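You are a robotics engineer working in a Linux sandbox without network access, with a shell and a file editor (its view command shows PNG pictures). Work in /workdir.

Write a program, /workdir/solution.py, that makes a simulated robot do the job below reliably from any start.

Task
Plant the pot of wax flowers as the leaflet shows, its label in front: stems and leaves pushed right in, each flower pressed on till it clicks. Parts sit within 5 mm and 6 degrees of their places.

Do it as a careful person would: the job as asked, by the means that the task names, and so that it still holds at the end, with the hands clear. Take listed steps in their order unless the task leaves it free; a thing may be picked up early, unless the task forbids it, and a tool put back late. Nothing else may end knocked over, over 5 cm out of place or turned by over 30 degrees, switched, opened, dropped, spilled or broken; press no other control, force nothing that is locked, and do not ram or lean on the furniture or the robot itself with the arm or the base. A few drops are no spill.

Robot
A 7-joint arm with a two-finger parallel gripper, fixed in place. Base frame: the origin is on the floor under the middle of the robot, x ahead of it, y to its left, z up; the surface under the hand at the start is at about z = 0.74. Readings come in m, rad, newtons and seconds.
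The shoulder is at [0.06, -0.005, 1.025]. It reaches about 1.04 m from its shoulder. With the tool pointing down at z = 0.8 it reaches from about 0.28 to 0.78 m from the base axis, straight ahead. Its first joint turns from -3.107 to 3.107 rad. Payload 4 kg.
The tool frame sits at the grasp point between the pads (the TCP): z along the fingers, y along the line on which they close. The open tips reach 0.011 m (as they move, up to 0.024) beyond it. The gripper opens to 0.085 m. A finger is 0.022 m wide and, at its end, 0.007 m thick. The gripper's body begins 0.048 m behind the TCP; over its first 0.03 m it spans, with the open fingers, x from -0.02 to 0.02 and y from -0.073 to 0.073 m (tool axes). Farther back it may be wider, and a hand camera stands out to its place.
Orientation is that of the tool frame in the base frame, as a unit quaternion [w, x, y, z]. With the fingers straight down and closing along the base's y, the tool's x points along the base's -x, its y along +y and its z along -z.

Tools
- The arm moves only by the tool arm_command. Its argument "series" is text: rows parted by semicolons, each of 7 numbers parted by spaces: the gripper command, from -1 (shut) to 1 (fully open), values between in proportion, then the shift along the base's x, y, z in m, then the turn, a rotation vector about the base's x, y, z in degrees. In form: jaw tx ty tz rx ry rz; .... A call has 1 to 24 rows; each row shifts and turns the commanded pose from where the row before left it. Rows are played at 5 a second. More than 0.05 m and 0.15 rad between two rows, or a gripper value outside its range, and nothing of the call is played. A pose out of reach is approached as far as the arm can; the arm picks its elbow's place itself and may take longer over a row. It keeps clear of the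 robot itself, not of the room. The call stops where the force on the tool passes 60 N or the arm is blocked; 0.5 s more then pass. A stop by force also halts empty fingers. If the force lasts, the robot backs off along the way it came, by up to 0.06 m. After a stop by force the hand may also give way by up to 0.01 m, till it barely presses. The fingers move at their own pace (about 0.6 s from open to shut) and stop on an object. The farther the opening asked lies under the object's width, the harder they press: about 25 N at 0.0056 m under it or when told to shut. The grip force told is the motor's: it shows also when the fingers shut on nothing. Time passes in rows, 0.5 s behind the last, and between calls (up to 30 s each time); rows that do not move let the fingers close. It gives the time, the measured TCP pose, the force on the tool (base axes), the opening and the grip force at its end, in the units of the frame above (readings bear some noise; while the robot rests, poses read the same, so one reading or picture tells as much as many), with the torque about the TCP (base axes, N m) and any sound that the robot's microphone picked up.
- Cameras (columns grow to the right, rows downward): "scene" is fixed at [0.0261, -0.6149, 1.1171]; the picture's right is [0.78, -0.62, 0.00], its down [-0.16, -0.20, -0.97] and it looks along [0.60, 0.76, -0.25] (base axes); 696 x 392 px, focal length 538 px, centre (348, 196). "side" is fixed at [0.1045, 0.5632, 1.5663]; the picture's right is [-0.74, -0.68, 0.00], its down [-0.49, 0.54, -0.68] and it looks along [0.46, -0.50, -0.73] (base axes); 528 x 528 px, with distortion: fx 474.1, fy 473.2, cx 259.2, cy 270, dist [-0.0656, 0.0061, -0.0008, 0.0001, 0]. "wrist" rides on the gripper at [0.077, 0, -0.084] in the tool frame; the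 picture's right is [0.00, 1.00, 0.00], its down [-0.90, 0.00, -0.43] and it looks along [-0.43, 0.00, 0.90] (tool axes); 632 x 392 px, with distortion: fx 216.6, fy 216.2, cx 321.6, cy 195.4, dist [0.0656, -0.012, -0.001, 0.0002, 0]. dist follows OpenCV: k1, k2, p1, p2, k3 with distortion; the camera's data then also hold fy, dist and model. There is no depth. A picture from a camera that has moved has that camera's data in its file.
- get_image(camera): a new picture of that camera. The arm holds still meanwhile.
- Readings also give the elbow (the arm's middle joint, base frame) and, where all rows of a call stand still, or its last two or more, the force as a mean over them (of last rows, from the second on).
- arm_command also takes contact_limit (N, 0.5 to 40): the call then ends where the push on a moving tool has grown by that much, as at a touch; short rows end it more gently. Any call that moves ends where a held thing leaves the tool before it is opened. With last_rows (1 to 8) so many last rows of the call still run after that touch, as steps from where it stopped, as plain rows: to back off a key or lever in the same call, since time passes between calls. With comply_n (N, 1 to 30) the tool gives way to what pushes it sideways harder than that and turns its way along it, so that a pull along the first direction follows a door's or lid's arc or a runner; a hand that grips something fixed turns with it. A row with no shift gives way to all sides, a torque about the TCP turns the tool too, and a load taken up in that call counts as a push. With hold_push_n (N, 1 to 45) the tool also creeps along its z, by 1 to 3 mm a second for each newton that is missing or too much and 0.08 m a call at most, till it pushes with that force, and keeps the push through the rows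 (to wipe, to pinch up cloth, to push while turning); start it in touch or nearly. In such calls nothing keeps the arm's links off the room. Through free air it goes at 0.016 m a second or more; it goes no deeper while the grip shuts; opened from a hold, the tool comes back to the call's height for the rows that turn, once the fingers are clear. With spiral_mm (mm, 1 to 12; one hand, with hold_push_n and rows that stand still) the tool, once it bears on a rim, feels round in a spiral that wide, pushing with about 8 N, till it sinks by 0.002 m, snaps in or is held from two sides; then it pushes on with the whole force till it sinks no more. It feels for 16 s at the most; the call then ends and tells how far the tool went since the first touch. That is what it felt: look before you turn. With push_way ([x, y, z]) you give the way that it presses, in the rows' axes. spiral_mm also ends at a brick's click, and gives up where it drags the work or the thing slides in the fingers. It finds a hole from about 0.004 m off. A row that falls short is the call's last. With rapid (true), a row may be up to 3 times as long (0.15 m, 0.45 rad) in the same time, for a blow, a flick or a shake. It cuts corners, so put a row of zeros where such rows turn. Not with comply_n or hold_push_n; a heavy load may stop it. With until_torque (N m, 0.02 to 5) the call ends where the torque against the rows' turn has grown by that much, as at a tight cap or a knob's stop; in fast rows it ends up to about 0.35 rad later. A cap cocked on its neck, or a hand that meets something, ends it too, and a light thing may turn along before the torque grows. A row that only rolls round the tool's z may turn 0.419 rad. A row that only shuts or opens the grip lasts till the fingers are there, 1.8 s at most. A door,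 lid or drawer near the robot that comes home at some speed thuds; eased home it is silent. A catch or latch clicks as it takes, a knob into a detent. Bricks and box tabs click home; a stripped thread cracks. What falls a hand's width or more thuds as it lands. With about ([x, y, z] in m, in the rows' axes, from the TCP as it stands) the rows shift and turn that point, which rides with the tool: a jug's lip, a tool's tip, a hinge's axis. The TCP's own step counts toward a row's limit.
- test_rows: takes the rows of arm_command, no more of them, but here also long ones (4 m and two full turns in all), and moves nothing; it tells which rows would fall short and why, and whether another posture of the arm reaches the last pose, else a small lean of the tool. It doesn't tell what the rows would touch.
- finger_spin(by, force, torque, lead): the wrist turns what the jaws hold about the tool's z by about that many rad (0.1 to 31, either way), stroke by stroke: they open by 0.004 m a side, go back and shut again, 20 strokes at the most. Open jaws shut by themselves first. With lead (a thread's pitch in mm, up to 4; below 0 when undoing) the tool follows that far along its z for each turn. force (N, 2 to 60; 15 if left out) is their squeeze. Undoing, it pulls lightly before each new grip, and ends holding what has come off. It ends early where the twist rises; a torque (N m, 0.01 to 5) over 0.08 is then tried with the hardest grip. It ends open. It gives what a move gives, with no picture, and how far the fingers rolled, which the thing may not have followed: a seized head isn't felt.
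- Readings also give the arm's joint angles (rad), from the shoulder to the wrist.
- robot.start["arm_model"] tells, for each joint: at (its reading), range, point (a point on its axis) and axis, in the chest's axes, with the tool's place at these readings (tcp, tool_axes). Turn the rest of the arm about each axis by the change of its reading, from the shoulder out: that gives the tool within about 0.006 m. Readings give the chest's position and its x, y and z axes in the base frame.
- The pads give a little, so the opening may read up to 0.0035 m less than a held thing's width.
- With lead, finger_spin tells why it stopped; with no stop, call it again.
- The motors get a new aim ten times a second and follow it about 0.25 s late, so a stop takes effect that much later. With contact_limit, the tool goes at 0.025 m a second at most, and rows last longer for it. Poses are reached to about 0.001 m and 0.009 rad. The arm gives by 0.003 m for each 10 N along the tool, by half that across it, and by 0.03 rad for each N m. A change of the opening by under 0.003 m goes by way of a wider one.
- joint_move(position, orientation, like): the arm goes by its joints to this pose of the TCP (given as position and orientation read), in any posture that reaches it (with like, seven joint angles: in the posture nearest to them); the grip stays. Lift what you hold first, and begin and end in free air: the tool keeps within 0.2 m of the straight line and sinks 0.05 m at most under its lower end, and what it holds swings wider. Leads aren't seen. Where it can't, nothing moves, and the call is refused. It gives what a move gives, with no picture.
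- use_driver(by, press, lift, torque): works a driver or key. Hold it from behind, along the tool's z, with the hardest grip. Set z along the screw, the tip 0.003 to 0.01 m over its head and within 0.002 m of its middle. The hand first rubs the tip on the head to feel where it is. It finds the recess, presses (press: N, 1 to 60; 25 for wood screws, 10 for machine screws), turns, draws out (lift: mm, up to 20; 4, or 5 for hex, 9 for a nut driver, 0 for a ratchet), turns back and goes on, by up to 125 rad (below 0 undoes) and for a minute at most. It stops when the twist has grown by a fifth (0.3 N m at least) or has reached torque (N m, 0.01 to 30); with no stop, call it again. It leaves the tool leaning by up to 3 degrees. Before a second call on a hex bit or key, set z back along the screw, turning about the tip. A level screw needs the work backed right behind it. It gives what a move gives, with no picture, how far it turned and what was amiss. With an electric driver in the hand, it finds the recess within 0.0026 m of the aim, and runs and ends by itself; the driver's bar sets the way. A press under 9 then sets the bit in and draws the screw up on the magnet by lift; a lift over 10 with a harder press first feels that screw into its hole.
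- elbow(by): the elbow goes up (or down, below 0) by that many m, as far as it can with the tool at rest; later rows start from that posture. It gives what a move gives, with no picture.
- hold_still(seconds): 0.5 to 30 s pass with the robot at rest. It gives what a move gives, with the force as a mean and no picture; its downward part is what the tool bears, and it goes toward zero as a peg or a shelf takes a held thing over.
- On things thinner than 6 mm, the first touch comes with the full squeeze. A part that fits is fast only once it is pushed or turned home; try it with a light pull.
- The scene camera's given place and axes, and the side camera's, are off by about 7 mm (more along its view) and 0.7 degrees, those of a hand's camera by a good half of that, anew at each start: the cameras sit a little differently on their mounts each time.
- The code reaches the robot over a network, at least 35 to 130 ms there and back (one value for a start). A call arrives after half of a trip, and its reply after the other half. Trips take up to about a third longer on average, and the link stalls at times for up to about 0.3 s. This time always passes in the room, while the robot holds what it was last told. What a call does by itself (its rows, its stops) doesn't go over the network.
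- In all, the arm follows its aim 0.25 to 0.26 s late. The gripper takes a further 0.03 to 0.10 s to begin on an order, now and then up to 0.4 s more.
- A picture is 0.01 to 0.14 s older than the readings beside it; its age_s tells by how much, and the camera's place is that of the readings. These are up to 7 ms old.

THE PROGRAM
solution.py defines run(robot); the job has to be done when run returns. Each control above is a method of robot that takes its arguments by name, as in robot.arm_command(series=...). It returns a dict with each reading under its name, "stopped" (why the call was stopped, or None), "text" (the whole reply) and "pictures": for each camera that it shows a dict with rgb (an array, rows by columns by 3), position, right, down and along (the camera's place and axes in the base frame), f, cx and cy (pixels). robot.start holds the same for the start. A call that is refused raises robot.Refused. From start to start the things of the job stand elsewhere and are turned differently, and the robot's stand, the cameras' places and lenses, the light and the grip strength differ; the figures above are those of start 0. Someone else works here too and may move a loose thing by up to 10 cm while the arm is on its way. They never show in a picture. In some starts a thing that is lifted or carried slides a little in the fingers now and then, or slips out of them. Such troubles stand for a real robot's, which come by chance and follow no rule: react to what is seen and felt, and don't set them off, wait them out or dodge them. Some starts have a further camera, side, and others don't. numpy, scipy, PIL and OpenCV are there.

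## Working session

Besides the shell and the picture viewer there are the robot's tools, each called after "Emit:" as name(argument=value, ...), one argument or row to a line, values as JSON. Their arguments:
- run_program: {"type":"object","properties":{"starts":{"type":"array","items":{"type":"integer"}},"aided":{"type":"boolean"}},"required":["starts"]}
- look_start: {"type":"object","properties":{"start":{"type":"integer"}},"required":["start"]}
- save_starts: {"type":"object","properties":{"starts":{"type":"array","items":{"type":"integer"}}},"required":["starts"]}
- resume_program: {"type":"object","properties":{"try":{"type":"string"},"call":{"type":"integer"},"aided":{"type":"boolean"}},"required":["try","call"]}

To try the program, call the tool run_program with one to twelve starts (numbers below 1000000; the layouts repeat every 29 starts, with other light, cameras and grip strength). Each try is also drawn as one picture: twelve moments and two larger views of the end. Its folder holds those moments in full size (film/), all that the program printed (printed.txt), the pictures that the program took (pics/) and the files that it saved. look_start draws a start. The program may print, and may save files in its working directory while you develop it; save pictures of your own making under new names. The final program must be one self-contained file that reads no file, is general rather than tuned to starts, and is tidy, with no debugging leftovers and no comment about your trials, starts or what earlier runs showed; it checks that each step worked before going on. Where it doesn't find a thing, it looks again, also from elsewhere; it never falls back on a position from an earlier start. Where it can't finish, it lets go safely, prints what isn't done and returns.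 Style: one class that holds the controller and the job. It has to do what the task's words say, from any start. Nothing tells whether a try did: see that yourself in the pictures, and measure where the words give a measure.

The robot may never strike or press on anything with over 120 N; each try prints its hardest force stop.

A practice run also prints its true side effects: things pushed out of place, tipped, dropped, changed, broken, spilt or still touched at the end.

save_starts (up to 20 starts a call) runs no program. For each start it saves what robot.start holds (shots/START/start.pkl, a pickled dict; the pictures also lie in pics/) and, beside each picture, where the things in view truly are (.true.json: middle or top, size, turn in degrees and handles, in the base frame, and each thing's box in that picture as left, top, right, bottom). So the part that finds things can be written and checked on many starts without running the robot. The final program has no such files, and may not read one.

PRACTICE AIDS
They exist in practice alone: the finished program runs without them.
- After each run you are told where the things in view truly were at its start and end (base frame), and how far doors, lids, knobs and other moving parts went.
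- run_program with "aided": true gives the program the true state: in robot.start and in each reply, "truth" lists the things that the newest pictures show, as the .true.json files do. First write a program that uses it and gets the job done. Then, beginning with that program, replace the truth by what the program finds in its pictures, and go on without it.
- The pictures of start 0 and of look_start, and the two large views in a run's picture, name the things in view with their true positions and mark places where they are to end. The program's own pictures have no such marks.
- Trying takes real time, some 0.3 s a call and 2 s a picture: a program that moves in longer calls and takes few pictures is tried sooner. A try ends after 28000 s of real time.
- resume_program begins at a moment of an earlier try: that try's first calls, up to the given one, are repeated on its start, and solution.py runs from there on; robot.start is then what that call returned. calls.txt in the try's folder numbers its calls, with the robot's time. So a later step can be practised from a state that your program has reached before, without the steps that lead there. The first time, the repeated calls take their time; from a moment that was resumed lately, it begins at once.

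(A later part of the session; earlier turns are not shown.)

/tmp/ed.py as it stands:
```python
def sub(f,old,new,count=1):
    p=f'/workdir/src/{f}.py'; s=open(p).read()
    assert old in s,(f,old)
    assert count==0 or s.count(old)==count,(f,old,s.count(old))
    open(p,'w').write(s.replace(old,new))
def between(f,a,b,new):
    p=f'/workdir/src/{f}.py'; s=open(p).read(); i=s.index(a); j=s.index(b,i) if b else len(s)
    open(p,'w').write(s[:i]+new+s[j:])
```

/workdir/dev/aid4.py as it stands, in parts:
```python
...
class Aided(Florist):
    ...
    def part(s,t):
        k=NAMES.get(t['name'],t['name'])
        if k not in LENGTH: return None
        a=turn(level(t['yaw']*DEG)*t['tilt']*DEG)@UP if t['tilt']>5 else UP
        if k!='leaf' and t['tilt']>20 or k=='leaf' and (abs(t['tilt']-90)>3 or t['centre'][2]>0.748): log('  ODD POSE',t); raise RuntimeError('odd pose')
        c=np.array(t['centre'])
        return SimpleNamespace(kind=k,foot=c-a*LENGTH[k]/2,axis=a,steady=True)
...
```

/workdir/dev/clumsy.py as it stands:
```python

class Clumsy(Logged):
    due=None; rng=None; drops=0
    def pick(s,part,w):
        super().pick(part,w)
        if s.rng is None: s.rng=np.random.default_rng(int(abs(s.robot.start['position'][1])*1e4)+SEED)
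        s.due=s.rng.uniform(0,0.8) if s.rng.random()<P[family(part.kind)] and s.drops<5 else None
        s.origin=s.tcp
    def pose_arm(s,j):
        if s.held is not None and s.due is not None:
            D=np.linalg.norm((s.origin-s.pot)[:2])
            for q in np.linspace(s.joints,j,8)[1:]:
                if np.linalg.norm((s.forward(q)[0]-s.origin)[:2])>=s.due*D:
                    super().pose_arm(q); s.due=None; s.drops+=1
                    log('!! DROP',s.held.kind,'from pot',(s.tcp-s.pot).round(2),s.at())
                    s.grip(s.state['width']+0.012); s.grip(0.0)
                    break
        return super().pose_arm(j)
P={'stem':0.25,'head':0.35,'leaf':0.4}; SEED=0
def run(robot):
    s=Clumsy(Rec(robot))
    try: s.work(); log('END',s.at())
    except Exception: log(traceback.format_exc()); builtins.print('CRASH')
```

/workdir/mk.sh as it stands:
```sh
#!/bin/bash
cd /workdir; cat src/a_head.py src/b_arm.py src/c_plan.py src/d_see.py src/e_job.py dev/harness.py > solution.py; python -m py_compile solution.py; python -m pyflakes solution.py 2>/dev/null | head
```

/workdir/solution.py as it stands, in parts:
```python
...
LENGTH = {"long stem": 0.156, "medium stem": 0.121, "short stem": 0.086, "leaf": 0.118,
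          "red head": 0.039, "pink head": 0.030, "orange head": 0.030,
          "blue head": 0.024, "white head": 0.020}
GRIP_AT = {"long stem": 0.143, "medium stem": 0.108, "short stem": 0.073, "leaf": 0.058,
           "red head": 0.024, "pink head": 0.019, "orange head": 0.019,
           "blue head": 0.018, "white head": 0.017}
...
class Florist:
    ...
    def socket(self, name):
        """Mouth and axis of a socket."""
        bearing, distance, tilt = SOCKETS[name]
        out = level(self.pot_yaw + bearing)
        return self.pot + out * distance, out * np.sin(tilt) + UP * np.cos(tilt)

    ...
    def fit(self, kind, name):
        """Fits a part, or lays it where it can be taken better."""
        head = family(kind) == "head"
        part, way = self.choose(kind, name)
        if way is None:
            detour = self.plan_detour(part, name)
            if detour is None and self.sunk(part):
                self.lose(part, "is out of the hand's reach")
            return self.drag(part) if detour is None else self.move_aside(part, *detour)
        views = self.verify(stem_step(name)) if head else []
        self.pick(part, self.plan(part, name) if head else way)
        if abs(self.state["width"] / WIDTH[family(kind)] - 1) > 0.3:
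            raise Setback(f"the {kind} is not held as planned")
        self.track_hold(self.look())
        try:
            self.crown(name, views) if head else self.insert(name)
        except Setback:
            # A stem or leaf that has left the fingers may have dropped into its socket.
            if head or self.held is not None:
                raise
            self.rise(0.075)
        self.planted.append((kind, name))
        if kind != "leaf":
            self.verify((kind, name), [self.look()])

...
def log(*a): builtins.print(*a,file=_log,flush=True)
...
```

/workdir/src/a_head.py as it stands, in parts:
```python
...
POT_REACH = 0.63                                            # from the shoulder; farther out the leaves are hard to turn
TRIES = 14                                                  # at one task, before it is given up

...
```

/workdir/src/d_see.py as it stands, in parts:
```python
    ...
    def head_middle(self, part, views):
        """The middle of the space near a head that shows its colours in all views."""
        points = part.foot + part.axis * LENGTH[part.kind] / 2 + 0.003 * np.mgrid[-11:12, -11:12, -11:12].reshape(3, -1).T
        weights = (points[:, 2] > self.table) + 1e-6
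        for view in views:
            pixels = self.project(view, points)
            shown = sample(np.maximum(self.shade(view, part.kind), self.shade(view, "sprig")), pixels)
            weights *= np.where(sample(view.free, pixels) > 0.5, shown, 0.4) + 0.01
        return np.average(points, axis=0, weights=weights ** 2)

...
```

```bash
cd /workdir; cat > /tmp/e1.py <<'EOF'
exec(open('/tmp/ed.py').read())
sub('d_see','''        points = part.foot + part.axis * LENGTH[part.kind] / 2 + 0.003 * np.mgrid[-11:12, -11:12, -11:12].reshape(3, -1).T
''','''        steps = np.mgrid[-11:12, -11:12, -11:12].reshape(3, -1).T
        points = part.foot + part.axis * LENGTH[part.kind] / 2 + 0.003 * steps
''')
sub('e_job','''            # A stem or leaf that has left the fingers may have dropped into its socket.
            if head or self.held is not None:
                raise
''','''            # A stem or leaf that has left the fingers over its socket may have dropped into it.
            over_socket = np.linalg.norm(self.tcp - self.socket(name)[0]) < GRIP_AT[kind] + 0.07
            if head or self.held is not None or not over_socket:
                raise
''')
EOF
python /tmp/e1.py; sed -i 's/s.rng.uniform(0,0.8)/s.rng.uniform(0.5,0.92)/; s/SEED=0/SEED=1/; s/s.drops<5/s.drops<4/' dev/clumsy.py; ./mk.sh; cat dev/clumsy.py >> solution.py; sed -i 's/^TRIES = 14 /TRIES = 10 /' solution.py; cat > dev/sm2.sh <<'EOF'
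#!/bin/bash
for d in /workdir/runs/$1_*; do echo "== ${d##*/}"; grep -E '##|!!|END|Error|found.*False' $d/log.txt | grep -vE 'is not in the hand|head False \[|held thing left' | cut -c1-120 | uniq | head -${2:-24}; done
EOF
chmod +x dev/sm2.sh
```

```text
(no output)
```

Emit:
run_program(
  starts=[2017,2018,2019,2020,2021,2022],
  aided=true,
)

```text
start 2017: the program ran to its end; ended at 1616 s after 1056 calls; force stops 0; side effects: none; picture: runs/041_start2017/film.png
truly, at the start (base frame, m): clay flower pot middle [0.625, 0.154, 0.777], turned 14.0 degrees; short stem middle [0.534, 0.389, 0.789], turned -106.0 degrees; short stem middle [0.52, 0.341, 0.789], turned -106.0 degrees; medium stem middle [0.594, 0.398, 0.806], turned -106.0 degrees; medium stem middle [0.581, 0.349, 0.806], turned -106.0 degrees; long stem middle [0.61, 0.446, 0.824], turned -106.0 degrees; leaf pick middle [0.592, -0.057, 0.745], turned -57.0 degrees; leaf pick middle [0.485, 0.184, 0.745], turned -134.0 degrees; pink peony head middle [0.462, 0.037, 0.755], turned -113.0 degrees; blue blossom head middle [0.441, -0.295, 0.752], turned -39.0 degrees; orange succulent head middle [0.344, -0.01, 0.755], turned 125.0 degrees; white daisy head middle [0.717, -0.092, 0.75], turned -85.0 degrees; red rose head middle [0.565, -0.189, 0.759], turned 30.0 degrees; stem holder middle [0.56, 0.381, 0.756], turned -106.0 degrees
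truly, at the end (base frame, m): clay flower pot middle [0.63, 0.154, 0.777], turned -82.0 degrees; short stem middle [0.61, 0.128, 0.824], turned 160.0 degrees; short stem middle [0.604, 0.173, 0.824], turned -71.0 degrees; medium stem middle [0.659, 0.131, 0.841], turned -88.0 degrees; medium stem middle [0.652, 0.183, 0.841], turned -149.0 degrees; long stem middle [0.63, 0.155, 0.86], turned -26.0 degrees; leaf pick middle [0.638, 0.099, 0.838], turned -81.0 degrees; leaf pick middle [0.622, 0.208, 0.838], turned 100.0 degrees; pink peony head middle [0.592, 0.182, 0.875], turned -67.0 degrees; blue blossom head middle [0.602, 0.116, 0.871], turned -49.0 degrees; orange succulent head middle [0.663, 0.199, 0.908], turned 87.0 degrees; white daisy head middle [0.674, 0.121, 0.903], turned -45.0 degrees; red rose head middle [0.63, 0.156, 0.951], turned 68.0 degrees; flower pot leaflet middle [0.869, 0.11, 0.873], turned -90.0 degrees; stem holder middle [0.56, 0.381, 0.756], turned -106.0 degrees

start 2018: the program ran to its end; ended at 1266 s after 815 calls; force stops 0; side effects: none; picture: runs/041_start2018/film.png
truly, at the start (base frame, m): clay flower pot middle [0.628, 0.125, 0.777], turned -70.0 degrees; short stem middle [0.539, 0.439, 0.789], turned -110.0 degrees; short stem middle [0.521, 0.392, 0.789], turned -110.0 degrees; medium stem middle [0.6, 0.443, 0.806], turned -110.0 degrees; medium stem middle [0.582, 0.396, 0.806], turned -110.0 degrees; long stem middle [0.619, 0.49, 0.824], turned -110.0 degrees; leaf pick middle [0.708, 0.31, 0.745], turned -174.0 degrees; leaf pick middle [0.447, 0.144, 0.745], turned 172.0 degrees; pink peony head middle [0.472, -0.065, 0.755], turned -76.0 degrees; blue blossom head middle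 [0.719, -0.016, 0.752], turned 59.0 degrees; orange succulent head middle [0.438, -0.246, 0.755], turned -22.0 degrees; white daisy head middle [0.547, -0.116, 0.75], turned 9.0 degrees; red rose head middle [0.783, -0.091, 0.759], turned 149.0 degrees
truly, at the end (base frame, m): clay flower pot middle [0.63, 0.127, 0.777], turned -74.0 degrees; short stem middle [0.614, 0.098, 0.824], turned 148.0 degrees; short stem middle [0.601, 0.142, 0.824], turned -139.0 degrees; medium stem middle [0.662, 0.109, 0.841], turned -4.0 degrees; medium stem middle [0.647, 0.159, 0.841], turned -153.0 degrees; long stem middle [0.63, 0.125, 0.86], turned -108.0 degrees; leaf pick middle [0.708, 0.31, 0.745], turned -174.0 degrees; leaf pick middle [0.45, 0.185, 0.745], turned -29.0 degrees; pink peony head middle [0.624, 0.355, 0.758], turned -6.0 degrees; blue blossom head middle [0.609, 0.086, 0.872], turned 18.0 degrees; orange succulent head middle [0.438, -0.246, 0.755], turned -22.0 degrees; white daisy head middle [0.547, -0.116, 0.75], turned 9.0 degrees; red rose head middle [0.783, -0.091, 0.759], turned 149.0 degrees

start 2019: the program ran to its end; ended at 1740 s after 1082 calls; force stops 0; side effects: none; picture: runs/041_start2019/film.png
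truly, at the start (base frame, m): clay flower pot middle [0.643, -0.188, 0.777], turned -178.0 degrees; short stem middle [0.632, -0.005, 0.789], turned -90.0 degrees; short stem middle [0.632, -0.055, 0.789], turned -90.0 degrees; medium stem middle [0.688, 0.02, 0.806], turned -90.0 degrees; medium stem middle [0.688, -0.03, 0.806], turned -90.0 degrees; long stem middle [0.69, 0.071, 0.824], turned -90.0 degrees; leaf pick middle [0.632, 0.145, 0.745], turned -85.0 degrees; leaf pick middle [0.528, -0.097, 0.745], turned 177.0 degrees; pink peony head middle [0.511, -0.31, 0.755], turned -33.0 degrees; blue blossom head middle [0.533, -0.425, 0.752], turned -50.0 degrees; orange succulent head middle [0.698, -0.611, 0.755], turned -74.0 degrees; white daisy head middle [0.515, -0.526, 0.75], turned -86.0 degrees; red rose head middle [0.639, -0.312, 0.759], turned -84.0 degrees
truly, at the end (base frame, m): clay flower pot middle [0.65, -0.196, 0.777], turned -110.0 degrees; short stem middle [0.621, -0.21, 0.824], turned -167.0 degrees; short stem middle [0.637, -0.167, 0.824], turned -79.0 degrees; medium stem middle [0.666, -0.23, 0.841], turned -123.0 degrees; medium stem middle [0.684, -0.181, 0.841], turned -143.0 degrees; long stem middle [0.652, -0.196, 0.86], turned -82.0 degrees; leaf pick middle [0.631, -0.248, 0.838], turned -109.0 degrees; leaf pick middle [0.669, -0.145, 0.838], turned -109.0 degrees; pink peony head middle [0.63, -0.154, 0.875], turned 14.0 degrees; blue blossom head middle [0.608, -0.216, 0.871], turned -97.0 degrees; orange succulent head middle [0.702, -0.173, 0.908], turned -16.0 degrees; white daisy head middle [0.673, -0.246, 0.903], turned -45.0 degrees; red rose head middle [0.654, -0.196, 0.951], turned 13.0 degrees; flower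 pot leaflet middle [0.858, -0.24, 0.873], turned -86.0 degrees; stem holder middle [0.66, -0.005, 0.756], turned -90.0 degrees

start 2020: the program ran to its end; ended at 2010 s after 1211 calls; force stops 0; side effects: none; picture: runs/041_start2020/film.png
truly, at the start (base frame, m): clay flower pot middle [0.608, 0.069, 0.777], turned 87.0 degrees; short stem middle [0.558, 0.265, 0.789], turned -71.0 degrees; short stem middle [0.574, 0.217, 0.789], turned -71.0 degrees; medium stem middle [0.604, 0.306, 0.806], turned -71.0 degrees; medium stem middle [0.619, 0.259, 0.806], turned -71.0 degrees; long stem middle [0.589, 0.355, 0.824], turned -71.0 degrees; leaf pick middle [0.73, 0.169, 0.745], turned 20.0 degrees; leaf pick middle [0.408, 0.148, 0.745], turned 23.0 degrees; pink peony head middle [0.66, -0.199, 0.755], turned 170.0 degrees; blue blossom head middle [0.473, -0.069, 0.752], turned 31.0 degrees; orange succulent head middle [0.386, -0.056, 0.755], turned 4.0 degrees; white daisy head middle [0.578, -0.055, 0.75], turned 9.0 degrees; red rose head middle [0.612, -0.279, 0.759], turned 114.0 degrees; stem holder middle [0.585, 0.274, 0.756], turned -71.0 degrees
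truly, at the end (base frame, m): clay flower pot middle [0.574, 0.104, 0.777], turned -79.0 degrees; short stem middle [0.556, 0.078, 0.824], turned -154.0 degrees; short stem middle [0.548, 0.122, 0.824], turned -52.0 degrees; medium stem middle [0.605, 0.084, 0.841], turned 140.0 degrees; medium stem middle [0.595, 0.135, 0.841], turned -82.0 degrees; long stem middle [0.572, 0.106, 0.86], turned -173.0 degrees; leaf pick middle [0.729, 0.169, 0.745], turned 19.0 degrees; leaf pick middle [0.408, 0.148, 0.745], turned 23.0 degrees; pink peony head middle [0.536, 0.131, 0.875], turned -148.0 degrees; blue blossom head middle [0.55, 0.066, 0.872], turned 10.0 degrees; orange succulent head middle [0.521, 0.022, 0.755], turned -12.0 degrees; white daisy head middle [0.619, 0.074, 0.903], turned 29.0 degrees; red rose head middle [0.612, -0.279, 0.759], turned 114.0 degrees

start 2021: the program ran to its end; ended at 963 s after 563 calls; force stops 0; side effects: none; picture: runs/041_start2021/film.png
truly, at the start (base frame, m): clay flower pot middle [0.625, 0.042, 0.777], turned -170.0 degrees; short stem middle [0.633, 0.246, 0.789], turned -87.0 degrees; short stem middle [0.636, 0.196, 0.789], turned -87.0 degrees; medium stem middle [0.688, 0.274, 0.806], turned -87.0 degrees; medium stem middle [0.691, 0.224, 0.806], turned -87.0 degrees; long stem middle [0.688, 0.325, 0.824], turned -87.0 degrees; leaf pick middle [0.731, -0.13, 0.745], turned -41.0 degrees; leaf pick middle [0.496, 0.15, 0.745], turned -149.0 degrees; pink peony head middle [0.498, -0.238, 0.755], turned -132.0 degrees; blue blossom head middle [0.586, -0.23, 0.752], turned -24.0 degrees; orange succulent head middle [0.567, -0.115, 0.755], turned 136.0 degrees; white daisy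 head middle [0.439, -0.343, 0.75], turned 29.0 degrees; red rose head middle [0.649, -0.127, 0.759], turned -4.0 degrees; stem holder middle [0.661, 0.248, 0.756], turned -87.0 degrees
truly, at the end (base frame, m): clay flower pot middle [0.666, 0.066, 0.777], turned -97.0 degrees; short stem middle [0.635, 0.246, 0.789], turned -114.0 degrees; short stem middle [0.634, 0.198, 0.789], turned -76.0 degrees; medium stem middle [0.688, 0.274, 0.806], turned -87.0 degrees; medium stem middle [0.69, 0.224, 0.806], turned -88.0 degrees; long stem middle [0.539, 0.322, 0.745], turned -62.0 degrees; leaf pick middle [0.731, -0.13, 0.745], turned -41.0 degrees; leaf pick middle [0.496, 0.15, 0.745], turned -149.0 degrees; pink peony head middle [0.498, -0.238, 0.755], turned -132.0 degrees; blue blossom head middle [0.586, -0.23, 0.752], turned -24.0 degrees; orange succulent head middle [0.567, -0.115, 0.755], turned 136.0 degrees; white daisy head middle [0.439, -0.343, 0.75], turned 29.0 degrees; red rose head middle [0.649, -0.127, 0.759], turned -4.0 degrees; stem holder middle [0.661, 0.248, 0.756], turned -87.0 degrees; florist wire pack middle [0.86, 0.45, 0.785], turned -85.0 degrees

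start 2022: the program ran to its end; ended at 1315 s after 815 calls; force stops 0; side effects: none; picture: runs/041_start2022/film.png
truly, at the start (base frame, m): clay flower pot middle [0.603, 0.056, 0.777], turned -175.0 degrees; short stem middle [0.569, 0.368, 0.789], turned -122.0 degrees; short stem middle [0.542, 0.326, 0.789], turned -122.0 degrees; medium stem middle [0.629, 0.359, 0.806], turned -122.0 degrees; medium stem middle [0.602, 0.317, 0.806], turned -122.0 degrees; long stem middle [0.658, 0.401, 0.824], turned -122.0 degrees; leaf pick middle [0.499, 0.337, 0.745], turned -41.0 degrees; leaf pick middle [0.474, 0.14, 0.745], turned -146.0 degrees; pink peony head middle [0.712, -0.082, 0.755], turned 144.0 degrees; blue blossom head middle [0.71, 0.068, 0.752], turned 176.0 degrees; orange succulent head middle [0.584, 0.189, 0.755], turned -17.0 degrees; white daisy head middle [0.592, -0.068, 0.75], turned -50.0 degrees; red rose head middle [0.487, -0.262, 0.759], turned -71.0 degrees
truly, at the end (base frame, m): clay flower pot middle [0.608, 0.059, 0.777], turned -81.0 degrees; short stem middle [0.59, 0.033, 0.824], turned 147.0 degrees; short stem middle [0.583, 0.078, 0.824], turned -152.0 degrees; medium stem middle [0.638, 0.038, 0.841], turned -113.0 degrees; medium stem middle [0.629, 0.09, 0.841], turned -106.0 degrees; long stem middle [0.609, 0.06, 0.86], turned -136.0 degrees; leaf pick middle [0.499, 0.337, 0.745], turned -41.0 degrees; leaf pick middle [0.474, 0.14, 0.745], turned -146.0 degrees; pink peony head middle [0.643, 0.071, 0.823], turned 175.0 degrees; blue blossom head middle [0.582, 0.022, 0.872], turned -161.0 degrees; orange succulent head middle [0.584, 0.189, 0.755], turned -17.0 degrees; white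 daisy head middle [0.592, -0.068, 0.75], turned -50.0 degrees; red rose head middle [0.487, -0.262, 0.759], turned -71.0 degrees; flower pot leaflet middle [0.869, 0.11, 0.873], turned -90.0 degrees; stem holder middle [0.592, 0.353, 0.756], turned -122.0 degrees
```

```bash
cd /workdir; dev/sm2.sh 041
```

```text
== 041_start2017
!! DROP long stem from pot [0.   0.03 0.31] t130 c76 p30
 found 11 False t172 c107 p42 12 views
!! DROP long stem from pot [-0.04 -0.1   0.24] t297 c169 p63
!! DROP medium stem from pot [-0.02  0.02  0.28] t536 c327 p113
!! DROP medium stem from pot [-0.08 -0.16  0.23] t691 c425 p141
## The pot is planted.
END t1616 c1056 p303
== 041_start2018
!! DROP medium stem from pot [0.   0.1  0.24] t184 c134 p48
!! DROP medium stem from pot [0.03 0.16 0.13] t292 c198 p68
!! DROP pink head from pot [-0.06 -0.04  0.18] t658 c451 p141
!! DROP pink head from pot [0.05 0.16 0.33] t1262 c812 p220
## Not done: pink head (front left); white head (back right); orange head (back left); red head (centre); leaf (left); l
END t1266 c815 p220
== 041_start2019
!! DROP blue head from pot [-0.06 -0.06  0.17] t356 c242 p80
!! DROP red head from pot [-0.   -0.02  0.25] t926 c579 p172
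    tracked !![-0.9 0.6 -0.6] tilt 63/72 yaw 163 0.80 moved 0.7 t1033 c643 p194
!! DROP leaf from pot [-0.25  0.02  0.44] t1156 c719 p213
!! DROP leaf from pot [0.16 0.22 0.24] t1262 c783 p234
## The pot is planted.
END t1740 c1082 p309
== 041_start2020
## Setback: the pot is not where it was.
!! DROP long stem from pot [0.02 0.07 0.27] t208 c116 p45
!! DROP medium stem from pot [0.02 0.08 0.22] t432 c259 p92
  inspected medium stem True !![15.2 51.6 0.0] tilt 88/88 yaw 107 0.04 3 t569 c336 p115
## Setback: the medium stem was not seen from close by.
!! DROP orange head from pot [-0.03 -0.08  0.14] t1050 c649 p207
## Not done: orange head (back left); red head (centre); leaf (left); leaf (right).
END t2010 c1211 p387
== 041_start2021
!! DROP long stem from pot [0.05 0.11 0.28] t130 c77 p30
    inhand !![20.5 -0.2 -17.7] tilt 89/65 yaw 140 w 0.0133 TRUE DRIFT [-21.2 2.8 16.6] -24
    inhand !![38.4 -0.3 -25.0] tilt 0/40 w 0.0132 TRUE DRIFT [-39.1 2.9 23.9] 38
    inhand !![38.2 0.2 -25.9] tilt 0/40 w 0.0132 TRUE DRIFT [-39.0 2.4 24.9] 38
    inhand !![37.6 0.4 -25.5] tilt 0/40 w 0.0132 TRUE DRIFT [-38.4 2.3 24.4] 38
## Setback: the long stem did not meet the bottom of its socket.
  !! posture off [ 0.5694  0.1797  0.      2.2722  1.3859 -0.0372 -1.342 ] [ 0.469  0.183 -0.105  2.271  1.182 -0.026 -1
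!! DROP long stem from pot [-0.    0.07  0.24] t332 c192 p63
!! DROP long stem from pot [-0.01  0.04  0.25] t506 c291 p95
!! DROP long stem from pot [-0.    0.11  0.24] t837 c486 p167
    long stem False [0.666 0.104 0.773] !![-7.6 30.1 1.9] tilt 87/87 yaw 16
  inspected long stem False !![-8.0 29.4 1.7] tilt 87/87 yaw 16 0.83 3 t931 c540 p187
    tracked !![-29.2 0.2 -7.3] tilt 86/87 yaw 16 0.90 moved 0.6 t936 c544 p188
    tracked !![-29.8 0.0 -7.3] tilt 86/87 yaw 16 0.92 moved 0.9 t938 c547 p189
    tracked !![-29.5 0.2 -7.5] tilt 86/87 yaw 16 0.91 moved 0.3 t940 c550 p190
## Not done: long stem (centre); medium stem (back left); medium stem (back right); short stem (front left); short stem 
END t963 c563 p191
== 041_start2022
    tracked !![-32.7 40.7 -0.2] tilt 0/0 0.00 moved 0.0 t322 c237 p77
## Setback: the blue head is not where it was.
!! DROP pink head from pot [ 0.04 -0.02  0.2 ] t520 c359 p116
## Setback: there is no room for the hand.
## Not done: pink head (front left); white head (back right); orange head (back left); red head (centre); leaf (left); l
END t1315 c815 p287
```

```bash
cd /workdir && ls && wc -l src/*.py && ls runs | tail -20 && cat final.sh mk.sh && cat dev/clumsy.py
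```

```text
__pycache__
dev
final.sh
mk.sh
mont.py
pics
runs
shots
solution.py
src
start0
tr.py
   225 src/a_head.py
   155 src/b_arm.py
   267 src/c_plan.py
   792 src/d_see.py
   420 src/e_job.py
  1859 total
037_start1018
037_start1019
037_start1020
037_start1021
037_start1022
037_start1023
037_start1024
039_start1019
040_start2011
040_start2012
040_start2013
040_start2014
040_start2015
040_start2016
041_start2017
041_start2018
041_start2019
041_start2020
041_start2021
041_start2022
#!/bin/bash
cd /workdir; (cat src/a_head.py src/b_arm.py; echo; cat src/c_plan.py src/d_see.py src/e_job.py | grep -v '^ *self\.debug('; printf '\n\ndef run(robot):\n    Florist(robot).work()\n') | cat -s | python -c "
import sys,re
s=sys.stdin.read()
s=re.sub(r'\n\n(def |class )',r'\n\n\n\1',s)
open('solution.py','w').write(s)"
python -m py_compile solution.py; python -m pyflakes solution.py 2>/dev/null; awk 'length>120{print FILENAME":"FNR": "length}' solution.py | wc -l; wc -l solution.py
#!/bin/bash
cd /workdir; cat src/a_head.py src/b_arm.py src/c_plan.py src/d_see.py src/e_job.py dev/harness.py > solution.py; python -m py_compile solution.py; python -m pyflakes solution.py 2>/dev/null | head

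class Clumsy(Logged):
    due=None; rng=None; drops=0
    def pick(s,part,w):
        super().pick(part,w)
        if s.rng is None: s.rng=np.random.default_rng(int(abs(s.robot.start['position'][1])*1e4)+SEED)
        s.due=s.rng.uniform(0.5,0.92) if s.rng.random()<P[family(part.kind)] and s.drops<4 else None
        s.origin=s.tcp
    def pose_arm(s,j):
        if s.held is not None and s.due is not None:
            D=np.linalg.norm((s.origin-s.pot)[:2])
            for q in np.linspace(s.joints,j,8)[1:]:
                if np.linalg.norm((s.forward(q)[0]-s.origin)[:2])>=s.due*D:
                    super().pose_arm(q); s.due=None; s.drops+=1
                    log('!! DROP',s.held.kind,'from pot',(s.tcp-s.pot).round(2),s.at())
                    s.grip(s.state['width']+0.012); s.grip(0.0)
                    break
        return super().pose_arm(j)
P={'stem':0.25,'head':0.35,'leaf':0.4}; SEED=1
def run(robot):
    s=Clumsy(Rec(robot))
    try: s.work(); log('END',s.at())
    except Exception: log(traceback.format_exc()); builtins.print('CRASH')
```

```bash
cd /workdir && cat src/a_head.py src/b_arm.py
```

```text
"""Plants the pot of wax flowers as its leaflet shows, guided by the wrist camera.

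Lengths are in metres and angles in radians. A part is described by its foot
(the end that goes into a socket or onto a stem) and its axis (foot to top).
A hold is the same pair, given in the tool frame.
"""
from contextlib import suppress
from functools import cache
from itertools import islice, product
from types import SimpleNamespace

import cv2
import numpy as np
from scipy.ndimage import binary_fill_holes, map_coordinates
from scipy.spatial import cKDTree
from scipy.spatial.distance import cdist
from scipy.spatial.transform import Rotation

DEG = np.pi / 180
UP = np.array([0.0, 0.0, 1.0])
ACROSS = np.array([0.0, 1.0, 0.0])
SHIFTS, TURNS = np.eye(12)[:3], np.eye(12)[3:6]
MOUNT_ERRORS = np.eye(12)[6:] * np.repeat([[0.004], [0.007]], 3, axis=0)

# The leaflet's steps; left and right are as seen when facing the label.
STEPS = [
    ("long stem", "centre"),
    ("medium stem", "back left"), ("medium stem", "back right"),
    ("short stem", "front left"), ("short stem", "front right"),
    ("blue head", "front right"), ("pink head", "front left"),
    ("white head", "back right"), ("orange head", "back left"),
    ("red head", "centre"),
    ("leaf", "left"), ("leaf", "right"),
]

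# Bearing from the pot's right, distance from its middle, outward tilt.
SOCKETS = {
    "centre": (0.0, 0.0, 0.0),
    "right": (0.0, 0.042, 25 * DEG),
    "back right": (45 * DEG, 0.028, 14 * DEG),
    "back left": (135 * DEG, 0.028, 14 * DEG),
    "left": (180 * DEG, 0.042, 25 * DEG),
    "front left": (225 * DEG, 0.028, 14 * DEG),
    "front right": (315 * DEG, 0.028, 14 * DEG),
}
POT_HEIGHT, RIM_OUTER, RIM_INNER, RING = 0.0733, 0.060, 0.0537, 0.0064
SOIL_DEPTH, SOCKET_DEPTH, PEG, HOLDER_FLOOR = 0.0053, 0.0315, 0.006, 0.006
LEAFLET, HOLDER, BOX_HEIGHT = (0.42, 0.193, 0.265), (0.2, 0.105, 0.032), 0.09    # width, depth, height
WALL_BEHIND, WALL_LEFT = 0.21, 1.0                          # of the leaflet's front edge
ROD, COLLAR, PETALS, BASE, BASE_HEIGHT = 0.003, 0.0065, 0.0225, 0.012, 0.009
# The petals of each head: distances from its foot, with their radius there.
PETAL_SHAPE = {"red head": ((0.009, 0.011), (0.026, 0.02), (0.035, 0.014)),
               "pink head": ((0.01, 0.0165), (0.017, 0.021), (0.02, 0.02), (0.028, 0.007)),
               "orange head": ((0.012, 0.017), (0.017, 0.0195), (0.022, 0.016), (0.03, 0.003)),
               "blue head": ((0.0095, 0.0145), (0.0205, 0.0215), (0.023, 0.005)),
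               "white head": ((0.011, 0.013), (0.015, 0.023), (0.019, 0.018))}

# A stem's collar and peg, likewise, from its top.
COLLAR_SHAPE = ((-0.023, 0.0028), (-0.0156, 0.0063), (-0.0052, 0.0063))
PEG_SHAPE = ((-0.006, 0.002), (0.0, 0.002))

# Length of each part, and how far from its foot it is gripped.
LENGTH = {"long stem": 0.156, "medium stem": 0.121, "short stem": 0.086, "leaf": 0.118,
          "red head": 0.039, "pink head": 0.030, "orange head": 0.030,
          "blue head": 0.024, "white head": 0.020}
GRIP_AT = {"long stem": 0.143, "medium stem": 0.108, "short stem": 0.073, "leaf": 0.058,
           "red head": 0.024, "pink head": 0.019, "orange head": 0.019,
           "blue head": 0.018, "white head": 0.017}

# By family: width where it is gripped, and the jaws' opening to take it and to let it go.
WIDTH = {"stem": 0.013, "head": 0.045, "leaf": 0.006}
TAKING = {"stem": 0.026, "head": 0.062, "leaf": 0.018}
LEAVING = {"stem": 0.022, "head": 0.054, "leaf": 0.014}
RESTING = {"stem": 0.005, "head": PETALS, "leaf": 0.005}    # height of its middle when it lies
LEAF_SHORT = 0.015                                          # a leaf is first set in only this far from home
BLADE_AT, BLADE_SIZE = 0.092, np.array([0.016, 0.005, 0.026])
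# Where to aim, try by try, when a part does not go in. A camera leaves most doubt along x, its line of sight.
ROD_NUDGES = 0.0025 * np.array([[0, 0, 1, -1, 0, 0, 2, -2], [0, 0, 0, 0, 0.8, -0.8, 0, 0], [0] * 8]).T
HEAD_NUDGES = 0.001 * np.array([[0, 0, 2, -2, 1, -1, -1, 1], [0, 0, 0, 0, 2, -2, 2, -2], [0] * 8]).T
POT_REACH = 0.63                                            # from the shoulder; farther out the leaves are hard to turn
TRIES = 14                                                  # at one task, before it is given up

# Hue and strength of each colour, in the plane of log(red / green) and log(blue / green).
TINTS = {"red head": (9 * DEG, 1.4), "pink head": (27 * DEG, 0.55), "orange head": (-45 * DEG, 0.67),
         "blue head": (138 * DEG, 0.58), "clay": (-33 * DEG, 0.6), "wood": (-59 * DEG, 0.3)}

# Rows of views over the table: distance from the robot, pitch, bearings from the pot (in degrees).
SURVEY = ((0.55, 104, (39, 13, -13, -39)), (0.66, 86, (-39, -13, 13, 39)), (0.36, 80, (42, 14, -14, -42)))
SPARE_VIEWS = ((300, 50), (60, 50), (340, 55), (20, 40), (280, 35), (80, 35))    # heading and pitch
FOLDED = (0.15, 0.0, 1.5)                                   # second to fourth joint: the wrist high and drawn in
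CAMERA_AT = np.array([0.077, 0.0, -0.084])
CAMERA_PITCH = 25.5 * DEG
REACHES = (5, 2.5, 1.5, 1)                                  # pixels within which edges are sought, pass by pass
WIDE_REACHES = (10,) + REACHES
CELL, CELLS = 0.003, 440                                    # the grid on which the table is mapped


def unit(vector):
    return np.asarray(vector, float) / np.linalg.norm(vector)


def level(bearing):
    """The horizontal direction with this bearing."""
    return np.array([np.cos(bearing), np.sin(bearing), 0.0])


def turn(rotation_vector):
    return cv2.Rodrigues(np.asarray(rotation_vector, float))[0]


def wrap(angle):
    return (angle + np.pi) % (2 * np.pi) - np.pi


def frame(z, y):
    """Axes (as columns) with this z, and y as near as can be to the one given."""
    z = unit(z)
    y = unit(y - z * (y @ z))
    return np.column_stack([np.cross(y, z), y, z])


def pivot(arm, way):
    """Shift and turn of a body that turns about way through the point at arm from its origin."""
    return np.r_[np.cross(arm, way), way]


def circle(centre, axis, radius, count):
    axes = frame(axis, np.array([0.31, 0.95, 0.02]))
    angles = np.arange(count) * 2 * np.pi / count
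    return centre + radius * np.c_[np.cos(angles), np.sin(angles)] @ axes[:, :2].T


def ramp(values, low, high):
    """0 at low, 1 at high, and even in between."""
    return np.clip((values - low) / (high - low), 0, 1)


def blur(picture, sigma):
    return cv2.GaussianBlur(picture, (0, 0), sigma)


def disc(radius):
    """A round kernel on the grid."""
    reach = int(radius / CELL)
    return (np.hypot(*np.mgrid[-reach:reach + 1, -reach:reach + 1]) * CELL <= radius).astype(np.uint8)


def ring_mean(plan, inner, outer):
    """For each cell of a plan, the mean over a ring around it."""
    kernel = disc(outer).astype(np.float32)
    cv2.circle(kernel, (len(kernel) // 2,) * 2, int(inner / CELL), 0, -1)
    return cv2.filter2D(plan, -1, kernel / kernel.sum())


def summit(plan):
    return np.unravel_index(plan.argmax(), plan.shape)


def largest_patch(mask):
    _, patches, sizes, _ = cv2.connectedComponentsWithStats(mask)
    return patches == 1 + sizes[1:, cv2.CC_STAT_AREA].argmax()


def sample(picture, pixels):
    """A picture's values at these pixels; 0 outside it."""
    return map_coordinates(picture, [pixels[..., 1], pixels[..., 0]], order=1, output=np.float32)


def family(kind):
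    return kind.split()[-1]


def loose_part(kind, foot, axis, steady=False):
    """A steady part is known to stand or lie squarely; any other keeps the close views that fix its pose."""
    return SimpleNamespace(kind=kind, foot=foot, axis=axis, steady=steady, views=[])


def stem_step(name):
    """The step that plants the stem in this socket."""
    return next(step for step in STEPS if step[1] == name)


class Setback(Exception):
    """A step did not go as planned."""


class NoWay(Setback):
    """The arm cannot get to a place."""


class Florist:
    """The controller and the job."""

    def __init__(self, robot):
        self.robot = robot
        self.state = robot.start
        self.troubles = (Setback, robot.Refused, ValueError, cv2.error)    # the last two: a picture with nothing to fit
        model = robot.start["arm_model"]
        joints = np.vstack([np.array(model["point"])[[1, 3, 5]], model["tcp"]])
        self.links = np.linalg.norm(np.diff(joints, axis=0), axis=1)
        self.shoulder = np.r_[model["point"][0][:2], joints[0, 2]] + robot.start["chest position"]
        self.limits = np.array(model["range"]).T
        self.opening = robot.start["width"]
        self.mount = np.zeros(6)        # wrist camera's error: shift and turn
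        self.mount_doubt = 1.0
        self.white = np.full(3, 150.0)  # colour of the table
        self.corner = None              # of the grid
        self.table = 0.74
        self.pot = None                 # middle of the rim
        self.home = None                # where the pot belongs
        self.pot_yaw = 0.0              # bearing of the pot's right-hand side
        self.backdrop = self.holder = np.empty((0, 4))    # leaflet and boxes, stem holder: as spheres
        self.walls = []                 # each as its normal and its offset along that
        self.nooks = []                 # points of the table in the gaps beside the leaflet
        self.snags = []                 # postures in which the arm was stopped
        self.field = None               # the cells of the grid where parts can be
        self.bare = np.empty((0, 3))    # points of open table
        self.loose = []
        self.planted = []
        self.pushed = set()             # the sockets whose leaves have been pushed home
        self.held = None
        self.way_out = UP               # along which the hand can leave the work
        self.clicks = self.surveys = 0
        self.pot_lost = self.stale = True    # whether the pot, and whether anything, has to be looked for

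    # ------------------------------------------------------------------ the arm

    @property
    def tcp(self):
        return np.array(self.state["position"], float)

    @property
    def axes(self):
        return Rotation.from_quat(np.roll(self.state["orientation"], -1)).as_matrix()

    @property
    def joints(self):
        return np.array(self.state["joint angles"], float)

    def outward(self, point):
        """Bearing of a point from the arm's first joint."""
        return np.arctan2(point[1] - self.shoulder[1], point[0] - self.shoulder[0])

    def forward(self, joints):
        """Tool pose at these joint angles."""
        axes, place = np.eye(3), self.shoulder
        for roll, pitch, link in zip(joints[:6:2] * [1, -1, -1], joints[1::2], self.links):
            axes = axes @ turn(UP * roll) @ turn(ACROSS * pitch)
            place = place + axes[:, 2] * link
        return place, axes @ turn(UP * (np.pi - joints[6]))

    def inverse(self, place, axes, wrist):
        """Joint angles with the elbow up and the wrist bent to that side (+1, -1), or None."""
        upper, fore, hand = self.links
        reach = place - axes[:, 2] * hand - self.shoulder
        bend = (reach @ reach - upper ** 2 - fore ** 2) / (2 * upper * fore)
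        if abs(bend) > 0.97 or np.hypot(*reach[:2]) < 0.235:
            return None
        base, elbow = np.arctan2(reach[1], reach[0]), np.arccos(bend)
        shoulder = (np.arctan2(np.hypot(*reach[:2]), reach[2])
                    - np.arctan2(fore * np.sin(elbow), upper + fore * bend))
        rest = (turn(UP * base) @ turn(ACROSS * (shoulder + elbow))).T @ axes * [-1, -1, 1]
        joints = np.array([base, shoulder, 0.0, elbow,
                           -np.arctan2(wrist * rest[1, 2], wrist * rest[0, 2]),
                           wrist * np.arccos(np.clip(rest[2, 2], -1, 1)),
                           -np.arctan2(wrist * rest[2, 1], -wrist * rest[2, 0])])
        return joints if self.play(joints) > 0.05 else None

    def play(self, joints):
        """How far the nearest joint is from its limit."""
        return min((joints - self.limits[0]).min(), (self.limits[1] - joints).min())

    def take(self, reply):
        """Keeps a reply's readings and counts the clicks heard."""
        self.state = reply
        self.clicks += any(line.startswith("heard") and ("snap" in line or "click" in line)
                           for line in reply["text"].splitlines())

    def command(self, rows, **options):
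        """Plays rows of (shift, turn) at the present opening."""
        jaw = np.clip(self.opening / 0.0425 - 1, -1, 1)
        series = ";".join(" ".join(f"{v:.5f}" for v in (jaw, *row[:3], *row[3:] / DEG))
                          for row in np.asarray(rows, float))
        self.take(self.robot.arm_command(series=series, **options))

    def grip(self, opening):
        self.opening = opening
        self.command(np.zeros((1, 6)))

    def slide(self, place, axes=None, step=0.02, **options):
        """Moves the tool in a straight line; tells whether it went all the way."""
        twist = np.zeros(3) if axes is None else Rotation.from_matrix(axes @ self.axes.T).as_rotvec()
        shift = place - self.tcp
        count = int(max(np.linalg.norm(shift) / step, np.linalg.norm(twist) / 0.1)) + 1
        for done in range(0, count, 24):
            self.command([np.r_[shift, twist] / count] * min(24, count - done), **options)
            if self.state["stopped"]:
                return False
        return True

    def settle(self, place, axes, within=0.002):
        """Slides to a pose in free air and corrects what error is left at the working end."""
        end = np.zeros(3) if self.held is None else self.held.foot
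        for _ in range(3):
            self.slide(place, axes)
            error = np.linalg.norm(self.tcp - place + (self.axes - axes) @ end)
            if error < within:
                return
        if error > 0.004:
            raise Setback("the arm did not get to its place")

    def pose_arm(self, joints):
        """One move by the joints; tells whether the arm got there."""
        place, axes = self.forward(joints)
        self.take(self.robot.joint_move(position=place.tolist(), like=joints.tolist(),
                                        orientation=np.roll(Rotation.from_matrix(axes).as_quat(), 1).tolist()))
        return np.linalg.norm(self.tcp - place) < 0.02

    def swing(self, goal):
        """Moves by the joints, in legs short enough to stay near the checked path; backs off if it meets something."""
        legs = list(np.linspace(self.joints, goal, int(np.abs(goal - self.joints)[:6].max() / 0.8) + 2)[1:])
        while legs:
            before = self.joints
            try:
                arrived = self.pose_arm(legs[0])
            except self.robot.Refused:
                if np.abs(legs[0] - before).max() < 0.05:
                    raise NoWay("a move was refused") from None
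                legs.insert(0, (before + legs[0]) / 2)
                continue
            if self.held is not None:
                self.check_grip()
            if not arrived:
                if "held thing" not in (self.state["stopped"] or ""):
                    self.snags.append(self.joints)
                    self.pose_arm(before)
                raise NoWay("the arm was stopped on its way")
            legs.pop(0)

    def lifted(self, joints, height):
        """The posture with the tool that much higher, drawn in where it would be out of reach."""
        place, axes = self.forward(joints)
        for pull in (0.0, 0.03, 0.06, 0.1, 0.15, -0.05, -0.1) if height > 0 else ():
            higher = self.inverse(place + UP * height - level(self.outward(place)) * pull,
                                  axes, np.sign(joints[5]))
            if higher is not None and np.abs(higher - joints).max() < 1.5:
                return higher
        return joints

    def travel(self, goal):
        """Goes to a posture, rising or folding the arm on the way as far as it takes to keep clear of everything."""
        things, ends, self.way_out = self.obstacles(), (self.joints, goal), UP

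        def room(first, last):
            path = np.linspace(first, last, min(int(np.abs(last - first).max() / 0.04) + 2, 40))
            if any(np.abs(path[1:] - snag).max(1).min() < min(0.2, np.abs(first - snag).max()) for snag in self.snags):
                return -1.0
            return min(self.clearance(*self.forward(joints), self.opening, things, self.held) for joints in path)

        @cache
        def way_out(end, choice):
            """Postures that lead up from an end, and by how much they stay clearer than need be."""
            way = [ends[end], self.lifted(ends[end], (0.0, 0.06, 0.12, 0.2, 0.06, 0.2)[choice])]
            way += [np.r_[way[1][0], FOLDED, way[1][4:]]] * (choice > 3)
            return way, min(map(room, way, way[1:])) - 0.7 * min(room(way[0], way[0]), 0.03)

        best, route = -np.inf, None
        for first, last in sorted(product(range(6), repeat=2), key=sum):
            (up, leaving), (down, arriving) = way_out(0, first), way_out(1, last)
            if min(leaving, arriving) > best:
                margin = min(leaving, arriving, room(up[-1], down[-1]) - 0.04)
                if margin > best:
                    best, route = margin, up[1:] + down[::-1]
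            if best >= 0:
                break
        if best < -0.032:
            raise NoWay("no free way was found")
        for joints, previous in zip(route, [ends[0], *route]):
            if np.abs(joints - previous).max() > 0.005:
                self.swing(joints)
```

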